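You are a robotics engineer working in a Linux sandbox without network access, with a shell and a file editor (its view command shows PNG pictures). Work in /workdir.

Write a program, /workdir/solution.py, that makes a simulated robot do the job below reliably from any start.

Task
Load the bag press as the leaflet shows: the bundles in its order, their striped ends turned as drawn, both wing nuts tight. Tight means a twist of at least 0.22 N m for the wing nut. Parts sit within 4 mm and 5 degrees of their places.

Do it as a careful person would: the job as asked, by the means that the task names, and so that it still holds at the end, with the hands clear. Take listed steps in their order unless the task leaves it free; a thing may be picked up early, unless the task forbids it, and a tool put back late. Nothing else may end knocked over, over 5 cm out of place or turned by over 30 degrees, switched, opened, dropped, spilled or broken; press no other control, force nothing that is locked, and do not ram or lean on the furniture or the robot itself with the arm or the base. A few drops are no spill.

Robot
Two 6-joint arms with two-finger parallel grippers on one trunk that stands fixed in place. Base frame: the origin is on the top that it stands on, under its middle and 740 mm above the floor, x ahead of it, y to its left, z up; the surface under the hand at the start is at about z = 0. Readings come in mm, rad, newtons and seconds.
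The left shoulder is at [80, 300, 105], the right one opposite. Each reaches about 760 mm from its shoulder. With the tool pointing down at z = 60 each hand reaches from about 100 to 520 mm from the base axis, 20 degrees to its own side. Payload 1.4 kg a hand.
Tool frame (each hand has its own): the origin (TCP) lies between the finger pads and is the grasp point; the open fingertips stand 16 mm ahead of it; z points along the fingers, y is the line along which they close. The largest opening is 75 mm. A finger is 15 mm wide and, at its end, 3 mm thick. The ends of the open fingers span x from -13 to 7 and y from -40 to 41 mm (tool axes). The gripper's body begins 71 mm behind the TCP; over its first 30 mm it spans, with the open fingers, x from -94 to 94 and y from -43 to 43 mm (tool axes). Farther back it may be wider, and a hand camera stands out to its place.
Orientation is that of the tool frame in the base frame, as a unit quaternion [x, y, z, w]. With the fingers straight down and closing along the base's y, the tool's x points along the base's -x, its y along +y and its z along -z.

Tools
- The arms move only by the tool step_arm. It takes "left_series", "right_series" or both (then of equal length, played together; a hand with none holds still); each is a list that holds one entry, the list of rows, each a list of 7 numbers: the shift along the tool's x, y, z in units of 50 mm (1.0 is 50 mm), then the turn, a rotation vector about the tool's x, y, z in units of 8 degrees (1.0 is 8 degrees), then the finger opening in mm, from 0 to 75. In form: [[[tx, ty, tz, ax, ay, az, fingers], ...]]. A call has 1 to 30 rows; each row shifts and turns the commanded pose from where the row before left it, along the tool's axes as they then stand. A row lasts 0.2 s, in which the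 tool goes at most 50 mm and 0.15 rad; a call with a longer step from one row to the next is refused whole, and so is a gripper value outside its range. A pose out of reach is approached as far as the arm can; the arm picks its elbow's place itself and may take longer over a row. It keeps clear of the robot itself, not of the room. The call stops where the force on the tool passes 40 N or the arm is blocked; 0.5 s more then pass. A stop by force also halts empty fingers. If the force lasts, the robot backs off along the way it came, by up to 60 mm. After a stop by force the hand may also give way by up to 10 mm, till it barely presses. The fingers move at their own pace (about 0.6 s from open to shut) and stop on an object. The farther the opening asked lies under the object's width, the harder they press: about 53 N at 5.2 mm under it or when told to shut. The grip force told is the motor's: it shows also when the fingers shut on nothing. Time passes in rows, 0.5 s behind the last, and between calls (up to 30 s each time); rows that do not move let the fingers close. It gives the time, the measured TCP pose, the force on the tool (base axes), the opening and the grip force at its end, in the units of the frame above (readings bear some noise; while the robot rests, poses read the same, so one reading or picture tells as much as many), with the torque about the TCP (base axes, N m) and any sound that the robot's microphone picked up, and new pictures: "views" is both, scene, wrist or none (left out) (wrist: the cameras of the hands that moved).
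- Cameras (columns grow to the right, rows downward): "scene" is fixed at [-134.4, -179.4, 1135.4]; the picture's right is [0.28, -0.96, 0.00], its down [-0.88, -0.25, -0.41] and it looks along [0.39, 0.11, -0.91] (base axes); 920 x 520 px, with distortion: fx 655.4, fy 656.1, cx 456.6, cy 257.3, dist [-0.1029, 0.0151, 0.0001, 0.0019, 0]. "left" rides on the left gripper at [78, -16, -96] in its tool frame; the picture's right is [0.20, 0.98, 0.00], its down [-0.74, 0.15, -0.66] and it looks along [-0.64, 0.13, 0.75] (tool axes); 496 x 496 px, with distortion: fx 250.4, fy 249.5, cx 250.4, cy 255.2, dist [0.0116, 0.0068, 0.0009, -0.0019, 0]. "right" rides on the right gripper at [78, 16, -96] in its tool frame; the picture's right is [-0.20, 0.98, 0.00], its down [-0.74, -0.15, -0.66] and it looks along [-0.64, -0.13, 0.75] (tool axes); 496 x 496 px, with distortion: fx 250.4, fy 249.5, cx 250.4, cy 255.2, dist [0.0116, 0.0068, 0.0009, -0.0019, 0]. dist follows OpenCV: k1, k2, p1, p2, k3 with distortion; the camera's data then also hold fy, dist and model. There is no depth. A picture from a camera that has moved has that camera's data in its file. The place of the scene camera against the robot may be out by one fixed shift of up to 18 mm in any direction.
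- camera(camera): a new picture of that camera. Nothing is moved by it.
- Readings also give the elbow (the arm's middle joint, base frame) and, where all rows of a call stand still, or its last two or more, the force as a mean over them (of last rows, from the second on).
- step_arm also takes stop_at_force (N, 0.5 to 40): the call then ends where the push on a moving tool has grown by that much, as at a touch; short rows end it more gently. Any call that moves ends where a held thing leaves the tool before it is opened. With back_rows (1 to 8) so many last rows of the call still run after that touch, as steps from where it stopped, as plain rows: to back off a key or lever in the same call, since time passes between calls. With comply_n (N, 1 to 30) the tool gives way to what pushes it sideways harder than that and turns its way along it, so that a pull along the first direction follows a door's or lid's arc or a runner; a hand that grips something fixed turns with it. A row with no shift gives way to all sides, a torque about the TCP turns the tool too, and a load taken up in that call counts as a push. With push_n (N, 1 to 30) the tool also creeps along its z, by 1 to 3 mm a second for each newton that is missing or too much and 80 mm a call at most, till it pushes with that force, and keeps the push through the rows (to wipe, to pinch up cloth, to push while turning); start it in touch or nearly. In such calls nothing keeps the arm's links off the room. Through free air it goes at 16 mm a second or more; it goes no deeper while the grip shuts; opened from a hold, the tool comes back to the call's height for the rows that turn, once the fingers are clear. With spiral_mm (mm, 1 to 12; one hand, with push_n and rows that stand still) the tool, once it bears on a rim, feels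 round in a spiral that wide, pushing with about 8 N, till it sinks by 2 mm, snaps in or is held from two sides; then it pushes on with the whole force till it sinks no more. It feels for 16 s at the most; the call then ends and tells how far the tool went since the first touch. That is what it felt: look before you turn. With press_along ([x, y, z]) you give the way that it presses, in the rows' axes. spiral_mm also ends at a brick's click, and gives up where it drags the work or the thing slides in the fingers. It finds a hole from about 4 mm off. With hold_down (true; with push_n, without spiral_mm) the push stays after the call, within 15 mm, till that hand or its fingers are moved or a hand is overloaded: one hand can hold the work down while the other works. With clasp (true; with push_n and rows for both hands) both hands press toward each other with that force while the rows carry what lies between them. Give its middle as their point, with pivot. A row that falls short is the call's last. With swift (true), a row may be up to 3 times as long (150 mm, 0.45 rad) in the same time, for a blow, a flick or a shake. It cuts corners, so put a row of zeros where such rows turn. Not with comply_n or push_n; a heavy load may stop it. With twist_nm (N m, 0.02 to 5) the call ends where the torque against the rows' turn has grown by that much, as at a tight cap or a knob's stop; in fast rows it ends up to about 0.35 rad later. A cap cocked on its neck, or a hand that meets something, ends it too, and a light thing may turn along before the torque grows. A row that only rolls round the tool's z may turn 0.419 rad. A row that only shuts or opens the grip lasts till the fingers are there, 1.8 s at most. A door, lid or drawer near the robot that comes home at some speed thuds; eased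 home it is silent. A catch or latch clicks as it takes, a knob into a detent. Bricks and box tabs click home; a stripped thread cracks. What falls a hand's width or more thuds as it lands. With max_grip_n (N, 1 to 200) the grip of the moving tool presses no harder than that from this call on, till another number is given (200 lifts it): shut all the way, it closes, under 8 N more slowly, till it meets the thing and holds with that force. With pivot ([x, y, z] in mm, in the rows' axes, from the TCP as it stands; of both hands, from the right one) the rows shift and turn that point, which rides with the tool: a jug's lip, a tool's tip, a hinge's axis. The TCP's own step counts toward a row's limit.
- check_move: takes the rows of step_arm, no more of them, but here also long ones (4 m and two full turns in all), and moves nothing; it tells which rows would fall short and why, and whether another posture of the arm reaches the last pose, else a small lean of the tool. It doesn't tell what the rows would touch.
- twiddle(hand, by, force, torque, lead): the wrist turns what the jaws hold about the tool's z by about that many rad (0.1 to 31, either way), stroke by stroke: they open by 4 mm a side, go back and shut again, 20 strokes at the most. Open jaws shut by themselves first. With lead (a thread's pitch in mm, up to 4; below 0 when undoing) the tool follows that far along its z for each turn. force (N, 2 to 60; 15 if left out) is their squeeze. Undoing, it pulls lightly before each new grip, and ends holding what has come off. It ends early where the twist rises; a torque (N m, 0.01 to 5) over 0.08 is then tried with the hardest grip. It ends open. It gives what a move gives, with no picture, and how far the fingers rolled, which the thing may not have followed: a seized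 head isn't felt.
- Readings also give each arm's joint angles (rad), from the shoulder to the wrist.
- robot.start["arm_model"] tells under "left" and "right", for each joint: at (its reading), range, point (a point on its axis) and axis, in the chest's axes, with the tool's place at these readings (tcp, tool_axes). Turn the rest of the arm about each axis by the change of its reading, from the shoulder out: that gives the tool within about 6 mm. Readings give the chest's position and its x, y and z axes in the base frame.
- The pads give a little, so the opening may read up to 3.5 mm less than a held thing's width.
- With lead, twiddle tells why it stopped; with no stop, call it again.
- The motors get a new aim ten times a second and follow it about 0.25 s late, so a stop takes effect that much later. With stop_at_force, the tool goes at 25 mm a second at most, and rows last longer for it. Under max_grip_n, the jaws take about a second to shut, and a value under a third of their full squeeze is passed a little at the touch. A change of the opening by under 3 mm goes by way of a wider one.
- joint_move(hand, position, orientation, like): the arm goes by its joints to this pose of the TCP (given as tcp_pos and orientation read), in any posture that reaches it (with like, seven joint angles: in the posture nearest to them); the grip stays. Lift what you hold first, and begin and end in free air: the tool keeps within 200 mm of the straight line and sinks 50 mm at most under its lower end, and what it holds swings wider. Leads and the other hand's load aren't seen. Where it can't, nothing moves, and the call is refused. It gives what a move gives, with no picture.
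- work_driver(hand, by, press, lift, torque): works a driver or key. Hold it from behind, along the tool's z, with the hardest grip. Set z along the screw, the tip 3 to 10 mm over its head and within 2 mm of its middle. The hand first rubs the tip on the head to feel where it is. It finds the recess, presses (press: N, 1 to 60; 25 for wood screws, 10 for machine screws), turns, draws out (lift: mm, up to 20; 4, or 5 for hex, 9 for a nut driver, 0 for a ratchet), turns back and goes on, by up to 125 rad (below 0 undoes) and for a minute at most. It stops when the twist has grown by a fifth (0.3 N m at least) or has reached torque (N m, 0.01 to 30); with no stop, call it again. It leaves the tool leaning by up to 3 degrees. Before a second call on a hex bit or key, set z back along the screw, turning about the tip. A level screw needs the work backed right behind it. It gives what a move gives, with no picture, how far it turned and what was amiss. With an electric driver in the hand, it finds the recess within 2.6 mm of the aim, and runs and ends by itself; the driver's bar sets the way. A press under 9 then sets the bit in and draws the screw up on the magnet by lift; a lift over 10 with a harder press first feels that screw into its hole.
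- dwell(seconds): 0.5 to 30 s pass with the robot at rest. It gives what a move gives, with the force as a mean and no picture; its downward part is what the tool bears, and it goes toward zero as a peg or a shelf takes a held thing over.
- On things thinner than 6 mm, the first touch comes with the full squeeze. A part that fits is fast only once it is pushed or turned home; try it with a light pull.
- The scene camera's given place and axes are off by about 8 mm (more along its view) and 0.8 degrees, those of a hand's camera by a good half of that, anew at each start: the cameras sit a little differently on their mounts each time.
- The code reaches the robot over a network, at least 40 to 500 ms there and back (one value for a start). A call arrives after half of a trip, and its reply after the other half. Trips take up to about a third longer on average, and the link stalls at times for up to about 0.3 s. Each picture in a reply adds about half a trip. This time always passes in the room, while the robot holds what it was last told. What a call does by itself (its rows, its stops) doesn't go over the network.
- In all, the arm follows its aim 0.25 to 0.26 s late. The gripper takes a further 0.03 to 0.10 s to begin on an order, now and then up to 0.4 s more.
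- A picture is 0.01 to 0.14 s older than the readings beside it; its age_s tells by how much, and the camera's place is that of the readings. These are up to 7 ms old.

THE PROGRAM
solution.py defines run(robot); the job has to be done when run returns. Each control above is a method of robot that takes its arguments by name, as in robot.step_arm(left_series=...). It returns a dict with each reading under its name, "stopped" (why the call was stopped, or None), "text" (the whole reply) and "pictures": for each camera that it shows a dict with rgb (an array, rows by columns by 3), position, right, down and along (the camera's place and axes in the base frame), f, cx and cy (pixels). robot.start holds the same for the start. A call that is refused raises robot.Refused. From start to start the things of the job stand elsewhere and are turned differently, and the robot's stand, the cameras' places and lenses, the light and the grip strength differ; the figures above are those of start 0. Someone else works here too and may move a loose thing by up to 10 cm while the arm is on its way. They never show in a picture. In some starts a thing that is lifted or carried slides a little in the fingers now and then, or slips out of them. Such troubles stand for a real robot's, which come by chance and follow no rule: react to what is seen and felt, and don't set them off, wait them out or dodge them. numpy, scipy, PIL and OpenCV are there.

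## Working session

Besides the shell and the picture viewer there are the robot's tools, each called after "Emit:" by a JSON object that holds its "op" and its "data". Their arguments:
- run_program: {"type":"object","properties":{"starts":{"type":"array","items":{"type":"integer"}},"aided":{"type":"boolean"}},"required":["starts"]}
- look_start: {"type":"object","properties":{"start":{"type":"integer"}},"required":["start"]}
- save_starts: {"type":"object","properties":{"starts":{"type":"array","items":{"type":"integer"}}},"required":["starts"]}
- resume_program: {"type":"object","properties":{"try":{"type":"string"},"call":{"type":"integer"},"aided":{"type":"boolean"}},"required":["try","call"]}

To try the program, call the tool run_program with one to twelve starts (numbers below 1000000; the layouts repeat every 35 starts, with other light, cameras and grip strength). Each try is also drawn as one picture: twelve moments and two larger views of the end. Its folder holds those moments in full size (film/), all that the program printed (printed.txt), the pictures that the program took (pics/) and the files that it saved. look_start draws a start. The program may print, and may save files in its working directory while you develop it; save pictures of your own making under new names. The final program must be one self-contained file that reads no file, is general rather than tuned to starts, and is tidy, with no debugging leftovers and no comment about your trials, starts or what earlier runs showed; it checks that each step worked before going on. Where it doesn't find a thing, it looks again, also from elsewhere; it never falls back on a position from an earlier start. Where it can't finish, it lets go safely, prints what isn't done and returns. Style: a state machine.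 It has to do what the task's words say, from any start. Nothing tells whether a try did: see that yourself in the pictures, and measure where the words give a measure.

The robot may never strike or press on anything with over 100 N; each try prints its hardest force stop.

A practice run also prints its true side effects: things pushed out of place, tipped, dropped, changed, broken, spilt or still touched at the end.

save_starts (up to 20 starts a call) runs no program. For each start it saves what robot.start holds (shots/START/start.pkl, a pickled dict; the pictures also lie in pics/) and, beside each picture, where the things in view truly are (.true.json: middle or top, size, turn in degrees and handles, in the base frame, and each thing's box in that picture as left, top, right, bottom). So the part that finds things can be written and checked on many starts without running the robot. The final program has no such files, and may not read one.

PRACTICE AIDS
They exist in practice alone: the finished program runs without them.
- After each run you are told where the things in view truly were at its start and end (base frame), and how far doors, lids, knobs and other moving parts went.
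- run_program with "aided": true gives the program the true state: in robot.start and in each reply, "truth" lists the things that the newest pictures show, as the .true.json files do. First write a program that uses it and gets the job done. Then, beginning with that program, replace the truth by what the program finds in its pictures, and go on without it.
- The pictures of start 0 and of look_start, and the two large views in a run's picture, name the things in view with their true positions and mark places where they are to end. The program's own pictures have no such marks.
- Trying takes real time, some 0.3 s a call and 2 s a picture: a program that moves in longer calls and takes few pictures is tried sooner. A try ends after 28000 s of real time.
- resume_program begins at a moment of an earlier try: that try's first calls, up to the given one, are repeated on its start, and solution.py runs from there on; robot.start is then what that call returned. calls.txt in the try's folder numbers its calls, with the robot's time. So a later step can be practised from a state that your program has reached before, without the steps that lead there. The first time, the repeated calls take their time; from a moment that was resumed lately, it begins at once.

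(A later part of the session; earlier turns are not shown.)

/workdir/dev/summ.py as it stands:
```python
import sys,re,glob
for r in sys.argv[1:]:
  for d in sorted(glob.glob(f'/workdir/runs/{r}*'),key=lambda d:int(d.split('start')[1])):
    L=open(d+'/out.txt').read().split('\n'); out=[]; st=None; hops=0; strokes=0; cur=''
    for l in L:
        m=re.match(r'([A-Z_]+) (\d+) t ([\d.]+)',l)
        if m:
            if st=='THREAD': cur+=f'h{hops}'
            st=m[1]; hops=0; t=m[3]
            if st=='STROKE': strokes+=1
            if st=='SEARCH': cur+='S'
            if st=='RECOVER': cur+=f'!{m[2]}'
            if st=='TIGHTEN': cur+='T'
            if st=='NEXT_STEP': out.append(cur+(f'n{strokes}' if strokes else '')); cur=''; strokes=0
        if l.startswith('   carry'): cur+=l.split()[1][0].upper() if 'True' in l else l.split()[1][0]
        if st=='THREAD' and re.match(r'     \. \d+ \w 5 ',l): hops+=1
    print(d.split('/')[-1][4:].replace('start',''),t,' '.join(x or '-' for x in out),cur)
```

```bash
cd /workdir && python dev/summ.py 030; grep -n "" runs/030_start2/out.txt | sed -n '1,135p' | cut -c1-210
```

```text
1 1206.5 - L Rh1 lL Rh1 L Rh1 Lh1 Rh1 Lh1 SLh1 Lh1 RSRSRh1 Tn25 Tn23 !750Tn1 
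2 402.2 - L Rh1!113h3!153h1!171h1!189h1!203h1!218h1!232h1!247h1
3 126.7  !6!12!18!24!30!36!42!48
4 636.2 - L Rh1 lL rRh1 lL RRh2!320h4!377!378h2!409!411S!415S!418S!421S
6 134.4  !7!13!19!25!31!37!43!49
20 711.8 - L Lh1 L Rh1 L Rh1 Lh1 Lh1 Lh1 Lh1 LLh11 R!525S!526S!527S!528S!529S!530S!531S!532S
1:BEGIN 0 t 0.0 cpu 1 
2:     . 1 l 4 at [171.1 519.  277.6] lag [-0.5 -0.3 -0.3] F [-0.5 -1.  -2.4] Mz 0.08 w 74.9 
3:     . 2 r 4 at [ 171.8 -519.5  277.1] lag [ 0.2 -0.2 -0.8] F [-0.2  1.8 -4.3] Mz 0.0 w 74.9 
4:SURVEY 2 t 8.0 cpu 1 
5:   find ream 1 None
6:   find sleeve 1 None
7:     . 4 l 4 at [171.2 519.1 277.7] lag [-0.4 -0.2 -0.2] F [-0.4 -0.9 -1.4] Mz 0.05 w 74.9 
8:     . 5 l 2 at [307.1 262.5 245.9] lag [ 0.5  0.9 -0.5] F [ 2.3 -0.9  2.5] Mz 0.07 w 74.9 
9:     . 7 l 2 at [185.6  63.5 246.3] lag [-1.   1.9 -0.1] F [ 0.3 -2.4  3.9] Mz 0.08 w 74.9 
10:     . 9 l 2 at [172.7 520.7 278.2] lag [1.1 1.4 0.3] F [-0.7 -1.9 -3.5] Mz 0.06 w 74.9 
11:   see 6 left 9 
12:   see 8 left 10 
13:     . 10 r 4 at [ 172.  -519.7  277.4] lag [ 0.4 -0.4 -0.5] F [ 0.1  0.1 -0.6] Mz 0.02 w 74.9 
14:     . 11 r 2 at [ 265.5 -203.9  246.9] lag [-0.9 -0.  -0.2] F [ 0.8  0.1 -0.3] Mz 0.03 w 74.9 
15:     . 13 r 2 at [185.2 -62.3 245.9] lag [-0.9 -0.7 -1.2] F [-1.1 -2.6 -4.1] Mz 0.01 w 74.9 
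16:     . 15 r 2 at [ 172.4 -521.3  278.3] lag [ 0.8 -2.   0.4] F [-0.5  0.6 -2.8] Mz -0.03 w 74.9 
17:   see 12 right 9 
18:   see 14 right 11 
19:   find sleeve 5 None
20:CALIBRATE 15 t 35.4 cpu 5 
21:     . 16 r 2 at [ 436.4 -305.3  114.3] lag [-0.4  0.9  0. ] F [-1.   0.2  1.9] Mz 0.03 w 74.9 
22:   see 17 right 3 
23:   find sleeve 1 None
24:     . 18 r 2 at [ 300.5 -443.9  114.3] lag [-0.2  0.1  0.1] F [ 1.9 -0.5  1.1] Mz -0.04 w 74.9 
25:   see 19 right 3 
26:   find sleeve 1 None
27:     . 20 r 4 at [364.4  34.1 169.5] lag [-0.1 -0.5  1. ] F [-5.  -4.1 -3.8] Mz 0.05 w 74.9 
28:   see 21 right 8 
29:   find sleeve 1 None
30:     . 22 r 2 at [296.2  -7.9 138.8] lag [-0.5 -0.1 -1.5] F [1.5 3.9 2.1] Mz -0.03 w 74.9 
31:   see 23 right 7 
32:   find sleeve 1 None
33:     . 24 r 2 at [ 215.5 -101.9  142.4] lag [ 0.1 -0.5 -0.9] F [ 0.2 -2.9 -1.9] Mz 0.02 w 74.9 
34:   see 25 right 6 
35:   find sleeve 1 None
36:     . 26 r 2 at [ 170.5 -519.6  275.2] lag [ 0.9 -2.2 -2.4] F [-0.1  0.2 -2.9] Mz -0.08 w 74.9 
37:     . 27 l 2 at [333.6 328.7 114.1] lag [ 0.7 -0.3  0.6] F [ 0.7 -0.1  1.7] Mz -0.02 w 74.9 
38:   see 28 left 2 pur?(368,0.50,0.00) 
39:   find sleeve 1 None
40:     . 29 l 2 at [478.9 193.2 109.8] lag [ 0.4 -0.7  0.2] F [-8.1  3.1 -2.1] Mz 0.07 w 74.9 
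41:   see 30 left 3 pre?(75,0.45,0.00) sle?(111,0.24,0.00) 
42:   find sleeve 1 None
43:     . 31 l 4 at [217.9  99.1 141.9] lag [ 0.7 -0.6 -0.5] F [ 0.3 -2.6  1.9] Mz -0.05 w 74.9 
44:   see 32 left 10 
45:   find sleeve 1 None
46:     . 33 l 2 at [315.6  11.4 145. ] lag [0.5 1.2 1.4] F [-2.1  1.8 -0.7] Mz 0.03 w 74.9 
47:   see 34 left 6 
48:   find sleeve 1 None
49:     . 35 l 2 at [225.8 -72.6 208.5] lag [ 0.6 -1.4  1.5] F [-0.9  3.3 -3.4] Mz -0.03 w 74.9 
50:   see 36 left 10 
51:   find sleeve 1 None
52:READ_LEAFLET 36 t 92.7 cpu 8 
53:     . 37 l 2 at [542.9  72.2 276.6] lag [-1.3  0.5  0.8] F [-6.4  4.4 -5.4] Mz 0.0 w 74.9 
54:     . 39 l 2 at [170.4 526.7 279.1] lag [ 0.   1.5 -1. ] F [1.5 2.7 2.5] Mz 0.06 w 74.9 
55:     . 40 r 2 at [ 544.4 -167.5  291.5] lag [-2.6  1.1  2.1] F [-2.1 -1.   0.4] Mz 0.03 w 74.9 
56:     . 42 r 2 at [ 170.3 -517.9  278.7] lag [ 0.7 -0.4  1.3] F [ 1.4 -2.3  2.3] Mz -0.02 w 74.9 
57:     . 43 l 2 at [497.5  68.5 202.7] lag [-1.1  1.9  1. ] F [-3.2  2.3 -1.4] Mz -0.06 w 74.9 
58:PRINT The leaflet shows: orange striped to the right, purple striped to the left, pink striped to the right
59:NEXT_STEP 44 t 116.2 cpu 8 
60:PLAN 44 t 116.2 cpu 8 
61:APPROACH 44 t 116.2 cpu 9 orange bundle [350.5 319.5  -0. ] rel [-320.5   15.8   -0.    -0.     0.    78.5] true [346.0, 320.0, 10.0] -11.0 0 0.0
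62:   carry left True [-53.2   0.  -22.1   0.  -35.8   0. ] [331.2  -0.8  30. ] roll 0
63:     . 45 l 4 at [498.3  68.  203.5] lag [-0.3  1.4  1.9] F [-1.5  0.6  0.8] Mz -0.06 w 64.1 
64:     . 46 l 4 at [403.9 309.5  76.2] lag [ 1.3  0.8 -0.8] F [3.7 0.6 2.3] Mz 0.05 w 64.1 
65:   see 47 left 5 ora(682,0.87,0.00) [ 0.3  0.2 -0.   0.   0.  -0.1] sd [0.7 1.5 0.  0.  0.  0.2]
66:   see 48 scene 12 ora(122,0.85,0.00) [-0.1  0.   0.  -0.  -0.  -0. ] sd [0.7 1.4 0.  0.  0.  0.2]
67:DESCEND 48 t 122.0 cpu 9 orange bundle [350.8 319.7  -0. ] rel [-320.6   16.2   -0.    -0.     0.    78.4] true [346.0, 320.0, 10.0] -11.0 0 0.0
68:     . 49 l 3 at [401.1 309.1  42.3] lag [-1.8  0.2  0.2] F [-0.4 -0.8  2.3] Mz 0.04 w 64.1 
69:   see 50 left 5 ora(833,0.84,0.00) [-0.6 -0.2 -0.   0.   0.   0.2] sd [0.7 1.5 0.  0.  0.  0.2]
70:     . 51 l 2 at [402.1 309.4  40.4] lag [-2.   0.7 -1.4] F [-1.  -0.1  0.5] Mz 0.04 w 64.1 
71:     . 52 l 2 at [404.2 309.   42.5] lag [-0.1  0.8 -1. ] F [-0.2 -0.5  0.7] Mz 0.06 w 64.1 
72:     . 53 l 2 at [402.6 309.   41.6] lag [ 0.1  0.8 -1.5] F [4.2 0.2 0. ] Mz 0.06 w 64.1 
73:     . 54 l 4 at [400.3 308.1  32.4] lag [-2.1  0.  -1. ] F [-2.3 -0.2 -0.3] Mz -0.01 w 64.1 
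74:     . 55 l 4 at [402.2 309.   25.6] lag [-1.4  0.4 -0.6] F [-0.4 -0.9  0.8] Mz 0.03 w 64.1 
75:     . 56 l 3 at [402.6 308.4  22.8] lag [-1.2 -0.1 -0.1] F [ 0.4 -0.5  1.6] Mz 0.01 w 64.1 
76:   see 57 left 4 ora(815,0.85,0.00) [ 0.3  0.1 -0.  -0.  -0.  -0.2] sd [0.7 1.5 0.  0.  0.  0.2]
77:TAKE 57 t 133.5 cpu 9 orange bundle [350.5 319.6  -0. ] rel [-320.6   15.9   -0.    -0.     0.    78.4] true [346.0, 320.0, 10.0] -11.0 0 0.0
78:     . 58 l 4 at [402.9 308.8  22.6] lag [-0.8  0.  -0.4] F [-0.8 -0.1  0.5] Mz -0.02 w 51.1 
79:     . 59 l 4 at [349.2 319.6  52.1] lag [-0.9  0.  -2.6] F [ 0.2  0.2 -3.2] Mz 0.01 w 51.1 
80:   see 60 left 5 ora(756,0.78,0.00) [ 0.4  0.2  0.  -0.  -0.  -0.1] sd [0.3 0.5 0.3 0.3 0.1 0.4]
81:   see 61 scene 12 ora(52,0.95,0.00) [ 0. -0. -0.  0. -0.  0.] sd [0.3 0.5 0.3 0.3 0.1 0.3]
82:BRING 61 t 137.4 cpu 10 orange bundle [349.5 319.6  51.8] rel [-320.5   14.9   51.8   -0.1    0.1   78.4] true [345.0, 320.0, 62.0] -11.0 0 52.0
83:     . 62 l 4 at [332.4   0.9 184.1] lag [1.6 1.7 0.8] F [ 0.9 -1.7  1.6] Mz 0.03 w 51.1 
84:   see 63 left 4 ora(745,0.79,0.00) [-0.  -0.1  0.  -0.1 -0.  -0.1] sd [0.3 0.5 0.4 0.3 0.1 0.3]
85:   see 64 scene 10 ora(27,1.00,0.00) [-0.  0.  0. -0.  0. -0.] sd [0.3 0.5 0.4 0.3 0.1 0.3]
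86:LOWER 64 t 142.7 cpu 10 orange bundle [332.9   1.4 184.2] rel [ -2.    1.7 184.2   0.   -0.1   0.5] true [332.0, 2.0, 194.0] -89.0 0 184.0
87:     . 65 l 15 at [331.2   0.3  39.4] lag [0.6 1.1 1.5] F [ 1.1 -0.3  1.2] Mz -0.03 w 51.1 
88:   see 66 left 6 ora(745,0.91,0.00) [-0.1 -0.   0.1 -0.  -0.   0. ] sd [0.3 0.5 0.4 0.3 0.1 0.3]
89:   see 67 scene 9 [ 0. -0. -0.  0. -0.  0.] sd [0.3 0.5 0.4 0.3 0.1 0.3]
90:     . 68 l 2 at [331.3  -1.5  37.5] lag [0.9 0.3 0.9] F [-2.7  3.  -1.9] Mz 0.02 w 51.1 
91:     . 69 l 2 at [331.3  -1.2  37.5] lag [ 1.1 -0.2  0.2] F [ 0.9 -1.3 -0.3] Mz 0.01 w 51.1 
92:     . 70 l 2 at [330.6   0.7  36.2] lag [ 0.5  1.1 -1.9] F [ 4.  -3.3 -0.3] Mz 0.04 w 51.1 
93:     . 71 l 2 at [330.9  -0.8  38.3] lag [ 0.   1.1 -1.6] F [ 3.4 -2.1 -1. ] Mz -0.03 w 51.1 
94:     . 72 l 2 at [331.9  -0.7  38.5] lag [ 0.6  1.2 -1.1] F [-1.8  2.8 -2.3] Mz 0.03 w 51.1 
95:     . 73 l 2 at [332.   -0.8  38.5] lag [ 1.3  1.2 -0.6] F [-1.3  0.9 -1.9] Mz 0.03 w 51.1 
96:     . 74 l 2 at [330.9  -0.7  35.9] lag [0.6 1.4 0.1] F [ 0.3 -1.   0.2] Mz 0.0 w 51.1 
97:     . 75 l 2 at [330.6  -1.4  33.1] lag [0.4 0.7 0.9] F [ 1.7 -0.3  1.3] Mz -0.01 w 51.1 
98:     . 76 l 2 at [330.3  -0.9  30.3] lag [-0.1  0.9  1.2] F [-0.3 -0.4  1.6] Mz 0.0 w 51.1 
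99:RELEASE 76 t 159.7 cpu 10 orange bundle [330.3  -0.9  30.3] rel [ 0.5 -0.8 30.3 -0.  -0.1  0.2] true [331.0, 2.0, 49.0] -89.0 0 39.0
100:     . 77 l 4 at [330.4 -54.6  53.1] lag [0.4 0.4 1.5] F [-3.5  3.4  0. ] Mz -0.02 w 64.4 
101:     . 78 l 4 at [331.3 -53.7 141.6] lag [ 1.   0.5 -1. ] F [-3.2  1.6 -3. ] Mz 0.03 w 64.4 
102:   see 79 left 6 ora(623,0.95,0.00) [-0.1 -0.8 -0.3 -0.   0.2  0. ] sd [0.8 0.4 0.3 0.2 0.1 0.2]
103:   see 80 scene 10 ora(65,0.81,0.00) [-0. -0. -0.  0. -0.  0.] sd [0.8 0.4 0.3 0.2 0.1 0.2]
104:NEXT_STEP 80 t 163.1 cpu 10 orange bundle [329.4  -0.8  29.7] rel [ 0.  -1.8 29.7 -0.   0.2  0.3] true [328.0, 0.0, 40.0] -90.0 0 30.0
105:PLAN 80 t 163.1 cpu 10 
106:APPROACH 80 t 163.1 cpu 11 board [ 216.6 -192.    -0. ] rel [ 192.4 -112.6   -0.    -0.     0.    82.5] true [218.0, -192.0, 5.0] 173.0 0 0.0
107:   carry right True [-53.2   0.  -19.1   0.  -35.8   0. ] [331.3  -0.8  50. ] roll -0
108:     . 81 l 4 at [169.7 525.1 278.5] lag [-0.3  0.2 -1.3] F [0.2 1.7 2.9] Mz -0.06 w 64.4 
109:     . 82 r 4 at [ 170.1 -517.3  277.9] lag [0.4 0.1 0.5] F [-0.3  1.3 -2.8] Mz 0.02 w 65.9 
110:     . 83 r 2 at [ 268.1 -199.2   74.7] lag [-1.2 -0.1  0.7] F [1.7 1.3 1.5] Mz 0.03 w 65.9 
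111:   see 84 right 6 boa(413,1.00,0.00) [ 0.1 -0.1 -0.   0.   0.  -0.2] sd [0.6 0.9 0.  0.  0.  0.2]
112:   see 85 scene 13 boa(50,1.00,0.00) [ 0.2 -0.1 -0.   0.   0.   0.1] sd [0.6 0.8 0.  0.  0.  0.1]
113:DESCEND 85 t 176.0 cpu 11 board [ 216.9 -192.2   -0. ] rel [ 192.3 -112.4   -0.    -0.     0.    82.4] true [218.0, -192.0, 5.0] 173.0 0 0.0
114:     . 86 r 4 at [ 268.3 -198.4   33.1] lag [-1.2  0.7  2. ] F [ 0.8 -0.8  2.9] Mz 0.08 w 65.9 
115:   see 87 right 4 ora?(160,0.42,0.00) boa(446,0.99,0.00) [-0.4 -0.3 -0.   0.   0.   0. ] sd [0.9 0.9 0.  0.  0.  0.1]
116:     . 88 r 2 at [ 269.6 -199.5   30.9] lag [0.5 1.4 2.2] F [-0.6  0.6  1.3] Mz 0.04 w 65.9 
117:     . 89 r 4 at [ 268.7 -199.7   25. ] lag [-0.1  1.2  2.2] F [-0.3  0.1  2.4] Mz 0.05 w 65.9 
118:     . 90 r 3 at [ 269.3 -199.4   22.8] lag [0.3 1.4 2.9] F [-0.7  0.5  2.2] Mz 0.02 w 65.9 
119:     . 91 r 3 at [ 268.8 -199.2   18.4] lag [-0.1  1.7  1.8] F [-0.7 -1.3  1.2] Mz 0.0 w 65.9 
120:   see 92 right 5 boa(426,1.00,0.00) [-0.2 -0.2 -0.   0.   0.   0.1] sd [1.1 0.9 0.  0.  0.  0.1]
121:TAKE 92 t 184.9 cpu 12 board [ 216.3 -192.6   -0. ] rel [ 192.7 -112.9   -0.    -0.     0.    82.5] true [218.0, -192.0, 5.0] 173.0 0 0.0
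122:     . 93 r 4 at [ 269.3 -199.7   18.4] lag [0.7 1.4 1.6] F [-2.  -1.9 -0.8] Mz 0.01 w 52.9 
123:     . 94 r 4 at [ 218.3 -189.8   57.3] lag [2.1 2.2 2.3] F [ 0.2  1.7 -3.4] Mz -0.18 w 52.9 
124:   see 95 right 4 ora?(245,0.46,0.00) boa?(388,0.44,0.15) [-0.  -1.1  0.2 -0.2 -0.6  0.9] sd [1.5 0.5 0.3 0.6 0.2 0.3]
125:   see 96 scene 12 boa?(82,0.32,0.00) [-0.1  0.1 -0.  -0.2 -0.1 -0.1] sd [0.6 0.5 0.3 0.5 0.2 0.3]
126:BRING 96 t 188.9 cpu 12 board [ 218.2 -190.5   57.7] rel [ 190.6 -111.1   57.7    1.3   -1.    83.3] true [221.0, -188.0, 55.0] 172.0 8 32.0
127:     . 97 r 4 at [329.4  -4.5 186. ] lag [-1.3 -3.1  2.1] F [-4.  -4.2 -2.3] Mz -0.12 w 52.9 
128:   see 98 right 4 boa(371,0.61,0.00) [ 0.2  0.2  1.3  0.1 -1.1 -0.3] sd [1.1 0.5 0.4 0.5 0.2 0.3]
129:   see 99 scene 10 [-0. -0.  0.  0.  0.  0.] sd [1.1 0.5 0.4 0.5 0.2 0.3]
130:THREAD 99 t 195.0 cpu 12 board [329.4  -4.4 187.2] rel [  3.3  -1.9 187.2   0.3  -0.2 177.7] true [326.0, -3.0, 186.0] -93.0 3 175.0
131:     . 100 r 1 at [329.   -2.6 186.1] lag [-1.8 -1.5  3. ] F [-3.4 -2.7 -0.8] Mz -0.14 w 52.9 
132:     . 101 r 2 at [328.7  -2.3 183.8] lag [-3.6 -2.1  3.5] F [-1.2 -1.2  1.8] Mz -0.16 w 52.9 
133:     . 102 r 2 at [331.2  -1.7 182. ] lag [-3.7 -2.6  2.2] F [-4.5 -4.1 -2.2] Mz -0.17 w 52.9 
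134:     . 103 r 2 at [331.1  -1.  181.6] lag [-4.2 -2.4  0.4] F [-1.1 -2.3 -0.7] Mz -0.12 w 52.9 
135:     . 104 r 2 at [333.5   0.8 183.8] lag [-2.6 -0.6  1.7] F [-2.7 -2.2 -2.5] Mz -0.08 w 52.9 
```

```bash
cd /workdir && grep -n "" runs/030_start2/out.txt | sed -n '135,200p' | cut -c1-230; cat dev/vt.py | head -60; python - <<'E'
import cv2,numpy as np
ims=[cv2.imread(f'/workdir/runs/030_start2/v{n:04d}.jpg') for n in (92,95,98)]
cv2.imwrite('/workdir/tmp/a.png',np.hstack(ims))
E
```

```text
135:     . 104 r 2 at [333.5   0.8 183.8] lag [-2.6 -0.6  1.7] F [-2.7 -2.2 -2.5] Mz -0.08 w 52.9 
136:     . 105 r 2 at [333.7   1.3 183.8] lag [-0.7  1.5  3.3] F [-3.9 -2.9 -3.9] Mz -0.02 w 52.9 
137:     . 106 r 2 at [332.5   0.6 183.1] lag [0.2 3.1 3.8] F [-2.3 -1.5 -1.3] Mz 0.03 w 52.9 
138:     . 107 r 3 at [331.4   0.1 179.2] lag [-0.1  3.6  3.1] F [4.4 3.8 4.3] Mz 0.09 w 52.9 
139:     . 108 r 2 at [331.   -1.5 179. ] lag [-0.1  2.9  3.6] F [2.8 2.2 2.9] Mz -0.03 w 52.9 
140:     . 109 r 3 at [330.5  -1.9 177. ] lag [-0.5  2.3  3.1] F [2.9 3.5 1.4] Mz -0.01 w 52.9 
141:     . 110 r 5 at [330.2  -1.5 170.1] lag [-0.8  2.8  3.1] F [3.9 3.1 3.2] Mz 0.05 w 52.9 
142:   see 111 right 3 boa(364,0.56,0.00) [ 0.3  0.2 -1.9  0.2  1.7 -0.1] sd [1.1 0.6 0.4 0.5 0.2 0.3]
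143:   see 112 scene 10 [ 0.  0. -0. -0. -0. -0.] sd [1.1 0.6 0.4 0.5 0.2 0.3]
144:LOWER 112 t 210.3 cpu 13 board [330.   -1.3 168. ] rel [  0.2  -1.3 168.   -3.6   1.1 178.7] true [327.0, 0.0, 174.0] -91.0 3 162.0
145:     . 113 r 10 at [333.6  -1.3 131. ] lag [ 0.2 -0.  72.1] F [-5.2 -2.1  5.6] Mz 0.0 w 52.9 stopped in row 7 (right hand): the force on the tool passed its limit at 57 N (the readings are from after the stop); the commanded p
146:PRINT Setback in lower: stopped in row 7 (right hand): the force on the tool passed its limit at 57 N (the readings are from after the stop); the commanded pose is now the measured one
147:RECOVER 113 t 213.8 cpu 13 board [333.6  -1.3 131. ] rel [   0.2    2.3  130.9    1.     6.8 -178.1] true [327.0, 0.0, 174.0] -91.0 3 162.0
148:     . 114 r 6 at [333.   -0.9 176.6] lag [-0.1  0.3 -4.2] F [-4.4 -2.9 -5.8] Mz 0.01 w 52.9 
149:BRING 114 t 215.8 cpu 13 board [333.   -0.9 176.6] rel [  -0.2    1.7  176.6    0.8    5.8 -178.4] true [327.0, 0.0, 174.0] -91.0 3 162.0
150:     . 115 r 2 at [331.9  -0.9 181.5] lag [ 0.9  0.1 -1.1] F [-5.8 -5.5 -5.2] Mz -0.01 w 52.9 
151:   see 116 right 0 pur?(95,0.00,0.00) boa?(371,0.00,0.00) nut?(117,0.00,0.00) [-0. -0.  0. -0.  0. -0.] sd [1.5 0.6 0.7 0.5 0.6 0.3]
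152:   see 117 scene 10 [-0.  -0.   0.1  0.   0.   0. ] sd [1.5 0.6 0.6 0.5 0.6 0.3]
153:THREAD 117 t 217.0 cpu 13 board [332.1  -0.9 181.6] rel [ -0.2   0.8 181.6   0.6   0.4 178.9] true [329.0, 3.0, 201.0] -91.0 13 166.0
154:     . 118 r 1 at [332.   -1.1 182.5] lag [ 0.9 -0.1 -0.2] F [-4.  -2.4 -4. ] Mz 0.0 w 52.9 
155:     . 119 r 2 at [330.8   0.1 183.5] lag [0.4 1.2 0.5] F [-2.9 -3.1 -3.4] Mz 0.0 w 52.9 
156:     . 120 r 2 at [331.2  -0.5 181.2] lag [ 0.6  1.6 -1.1] F [4.6 4.6 2.8] Mz -0.03 w 52.9 
157:     . 121 r 2 at [330.7  -0.2 183.1] lag [-0.1  2.5 -1. ] F [-0.5 -1.  -3.6] Mz -0.01 w 52.9 
158:     . 122 r 2 at [331.3  -0.7 184.4] lag [-0.1  2.8  0.6] F [1.5 2.3 0.7] Mz -0.06 w 52.9 
159:     . 123 r 2 at [331.2  -0.5 184.1] lag [-0.2  3.4  1.8] F [1.8 0.9 0.3] Mz -0.04 w 52.9 
160:     . 124 r 2 at [331.8  -1.2 182.5] lag [0.3 3.3 1.2] F [-2.7 -2.7 -2.9] Mz -0.01 w 52.9 
161:     . 125 r 3 at [331.7  -1.3 179.2] lag [0.6 3.2 0.4] F [ 0.6  2.  -0.2] Mz -0.04 w 52.9 
162:     . 126 r 3 at [331.2  -1.1 177.1] lag [ 0.1  3.3 -0.6] F [1.6 2.4 0.1] Mz -0.04 w 52.9 
163:     . 127 r 2 at [331.1  -1.2 176.7] lag [-0.2  3.2 -0.4] F [4.3 5.2 2.5] Mz 0.01 w 52.9 
164:     . 128 r 5 at [331.   -0.9 169.7] lag [-0.1  3.5 -0.9] F [3.9 4.5 1.9] Mz 0.01 w 52.9 
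165:   see 129 right 0 pur?(100,0.00,0.00) boa?(360,0.02,0.00) nut?(171,0.00,0.00) [-0.1  0.  -0.5  0.   2.9  0.1] sd [1.5 0.6 0.8 0.5 0.4 0.4]
166:   see 130 scene 10 [ 0.  -0.   0.1  0.   0.   0. ] sd [1.5 0.6 0.8 0.5 0.4 0.4]
167:     . 131 r 4 at [332.3  -1.3 180. ] lag [-0.3 -0.  -3.5] F [-0.6  0.9 -3.4] Mz 0.01 w 52.9 
168:     . 132 r 3 at [332.1  -2.2 182.6] lag [-1.2 -1.4 -2.3] F [3.3 3.8 1.9] Mz -0.04 w 52.9 
169:     . 133 r 2 at [332.3  -2.2 182.9] lag [-1.7 -2.5 -2.4] F [4.1 2.4 2.5] Mz -0.01 w 52.9 
170:     . 134 r 2 at [333.3  -1.  183.9] lag [-1.7 -2.5 -1.3] F [-3.2 -3.3 -4.5] Mz 0.02 w 52.9 
171:     . 135 r 2 at [334.6   0.2 184. ] lag [-0.7 -1.3 -0.3] F [-4.2 -4.7 -4.7] Mz 0.0 w 52.9 
172:     . 136 r 2 at [334.2  -1.  182.6] lag [ 0.1 -1.2 -0.6] F [4.3 4.  3.2] Mz -0.01 w 52.9 
173:     . 137 r 2 at [333.8  -1.5 184.1] lag [ 0.7 -1.5  0.2] F [-3.8 -3.2 -3.7] Mz 0.02 w 52.9 
174:     . 138 r 3 at [333.1  -1.1 181. ] lag [ 0.4 -1.4  0.8] F [1.5 2.1 1.1] Mz -0.01 w 52.9 
175:     . 139 r 3 at [332.9  -1.5 176.4] lag [ 0.3 -1.8 -1.7] F [3.1 4.2 1.2] Mz -0.02 w 52.9 
176:     . 140 r 2 at [332.   -0.6 176.6] lag [-0.9 -1.2 -1.2] F [ 0.7  0.4 -1.2] Mz 0.06 w 52.9 
177:     . 141 r 5 at [331.7  -0.4 170. ] lag [-1.3 -1.  -1.3] F [3.6 3.9 2.1] Mz 0.06 w 52.9 
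178:   see 142 right 0 pur?(97,0.00,0.00) pin?(22,0.00,0.00) boa?(361,0.14,0.00) nut?(115,0.00,0.00) [-0.  -0.1  0.   0.   3.9 -0.1] sd [1.5 0.6 0.9 0.5 0.4 0.4]
179:   see 143 scene 10 [-0.1 -0.   0.   0.   0.   0. ] sd [1.5 0.6 0.9 0.5 0.4 0.4]
180:     . 144 r 4 at [331.3  -1.6 181.4] lag [-0.1 -2.  -2.2] F [2.2 2.7 1.1] Mz -0.02 w 52.9 
181:     . 145 r 2 at [331.5  -0.4 183.7] lag [-0.2 -2.4 -1.4] F [ 1.6  0.5 -0.4] Mz -0.02 w 52.9 
182:     . 146 r 2 at [332.1   0.6 182.9] lag [-0.4 -2.4 -1.4] F [4.4 3.4 2. ] Mz -0.02 w 52.9 
183:     . 147 r 2 at [332.4   1.2 179.7] lag [-0.4 -1.9 -1.6] F [5.  2.3 1.8] Mz -0.03 w 52.9 
184:     . 148 r 2 at [333.5   0.8 179.7] lag [ 0.8 -2.  -0.1] F [-2.8 -2.4 -2.7] Mz 0.04 w 52.9 
185:     . 149 r 2 at [332.2   0.8 176.9] lag [ 0.2 -1.9 -0.5] F [-2.  -0.8 -1.5] Mz -0.04 w 52.9 
186:     . 150 r 5 at [331.6   0.7 169.4] lag [-0.2 -1.9 -1.3] F [2.7 3.1 1.5] Mz -0.03 w 52.9 
187:   see 151 right 0 pur?(90,0.00,0.00) boa?(381,0.18,0.00) nut?(56,0.00,0.00) [-0.1 -0.1  0.1 -0.  -0.  -0.1] sd [1.5 0.7 0.9 0.4 0.4 0.3]
188:   see 152 scene 10 [-0.3 -0.  -0.1  0.  -0.  -0. ] sd [1.3 0.7 0.9 0.4 0.4 0.3]
189:LOWER 152 t 258.9 cpu 14 board [331.8   0.2 169.4] rel [ -1.3   0.4 169.4   0.1   0.6 179.1] true [329.0, 2.0, 189.0] -91.0 6 169.0
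190:     . 153 r 10 at [333.6  -2.4 145.7] lag [-0.3 -2.8 87.2] F [-5.  -1.4  3.3] Mz 0.06 w 52.9 stopped in row 6 (right hand): the force on the tool passed its limit at 57 N (the readings are from after the stop); the commanded 
191:PRINT Setback in lower: stopped in row 6 (right hand): the force on the tool passed its limit at 57 N (the readings are from after the stop); the commanded pose is now the measured one
192:RECOVER 153 t 262.5 cpu 14 board [333.6  -2.4 145.7] rel [   1.3    2.3  145.7    0.6    5.9 -178.9] true [329.0, 2.0, 189.0] -91.0 6 169.0
193:     . 154 r 5 at [331.1  -2.7 182.6] lag [-1.8 -0.2 -3.3] F [-2.3 -3.5 -3.7] Mz 0.04 w 52.9 
194:BRING 154 t 264.3 cpu 14 board [331.1  -2.7 182.6] rel [  1.6  -0.2 182.5  -1.   -4.2 179. ] true [329.0, 2.0, 189.0] -91.0 6 169.0
195:     . 155 r 2 at [330.2  -2.2 181. ] lag [-0.4 -0.9 -2.4] F [-4.4 -3.1 -3.7] Mz 0.01 w 52.9 
196:   see 156 right 0 pur?(78,0.00,0.00) boa?(377,0.15,0.00) nut?(34,0.00,0.00) [-0.1 -0.   0.1 -0.1  0.2 -0. ] sd [1.6 0.7 0.9 0.4 0.4 0.3]
197:   see 157 scene 10 [-0.  -0.2  0.2  0.1  0.1  0. ] sd [1.4 0.7 0.9 0.4 0.4 0.3]
198:THREAD 157 t 265.6 cpu 14 board [330.6  -2.4 181.3] rel [  1.3  -0.7 181.2  -1.1   1.  178.5] true [327.0, 0.0, 201.0] -91.0 7 180.0
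199:     . 158 r 1 at [330.1  -2.  181.4] lag [-0.5 -0.7 -2.1] F [-0.6  0.6 -0.6] Mz -0.03 w 52.9 
200:     . 159 r 3 at [330.1  -2.4 180.2] lag [-0.8 -1.4 -5. ] F [ 0.   1.1 -1.7] Mz -0.02 w 52.9 
import sys; sys.path[:0]=['/workdir/src','/workdir/dev']
from e_world import *
import pickle,time,json,geo
np.set_printoptions(precision=2,suppress=True,linewidth=200)
KIND={'press board':'board','top beam':'beam','spacer sleeve':'sleeve','thick washer':'washer','wing nut':'nut','blotting paper ream':'ream'}
def name(t): return KIND.get(t['name'],t['name'])
def true_pose(t):
    P=flat(*t['centre'][:2],t['yaw']*DEG,t['foot_top_z'][0])
    return P@spin(2,np.pi/2)@shift(-96) if t['name']=='leaflet' else P
def nearest(th,truth,T=None):
    T=th.pose if T is None else T
    c=[true_pose(t) for t in truth if name(t)==str(th)]
    if not c: return None
    P=min(c,key=lambda P:norm(P[:3,3]-T[:3,3])); per={'bundle':2*np.pi,'leaflet':2*np.pi,'sleeve':1e-9,'washer':1e-9}.get(th.kind,np.pi)
    return np.r_[T[:3,3]-P[:3,3],np.degrees(wrap(yaw_of(T)-yaw_of(P),per))]
PAL={1<<k:c for k,c in enumerate([(0,90,0),(220,220,220),(30,30,30),(100,200,230),(30,70,130),(0,120,255),(200,0,130),(200,130,255),(0,255,255)])}
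def labels(shot):
    lut=np.zeros((1024,3),np.uint8)
    for k,c in PAL.items(): lut[k]=c
    return lut[shot.tones]
def overlay(w,shot,sc=1,things=None):
    im=cv2.resize((255*(np.clip(shot.rgb[...,::-1],0,255)/255)**.8).astype(np.uint8),None,fx=sc,fy=sc,interpolation=cv2.INTER_CUBIC)
    th=[t for t in things or w.things if t.pose is not None]
    if th:
        z=np.zeros(len(w.cov)); o,p,a,t=w.outlines(shot,th,z); uv=shot.project(apply(w.in_view(shot,th,z)[o],p[:,None])[:,0])
        for u in uv: cv2.circle(im,tuple((((u+.5)*sc-.5)*8).round().astype(int).tolist()),5,(0,0,255),-1,cv2.LINE_AA,3)
    return im
def sheet(ims,n,out='/workdir/tmp/a.png'):
    h=max(i.shape[0] for i in ims); w=max(i.shape[1] for i in ims); ims=[cv2.copyMakeBorder(i,0,h-i.shape[0],0,w-i.shape[1],0) for i in ims]
    while len(ims)%n: ims.append(ims[0]*0)
    cv2.imwrite(out,np.vstack([np.hstack(ims[i:i+n]) for i in range(0,len(ims),n)]))

PRESS={k:c for c,ks in {(330,0):(0,2,7,12,14,15,21,22,26,30,31,32,34),(330,50):(1,3,16),(330,100):(8,11,20,25),(330,150):(28,),(330,200):(23,),(330,-100):(9,17,27),(330,-200):(13,33),(330,-300):(18,),(280,-50):(5,24),(280,0):(19,),(280,50):(10,),(280,100):(29,),(230,0):(4,),(400,80):(6,)}.items() for k in ks}
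def truth(s): return geo.things(s if s<40 else s%35)+[dict(name='press',centre=[*PRESS[s%35],15],yaw=47 if s%35==6 else 90,foot_top_z=[0,30])]
```

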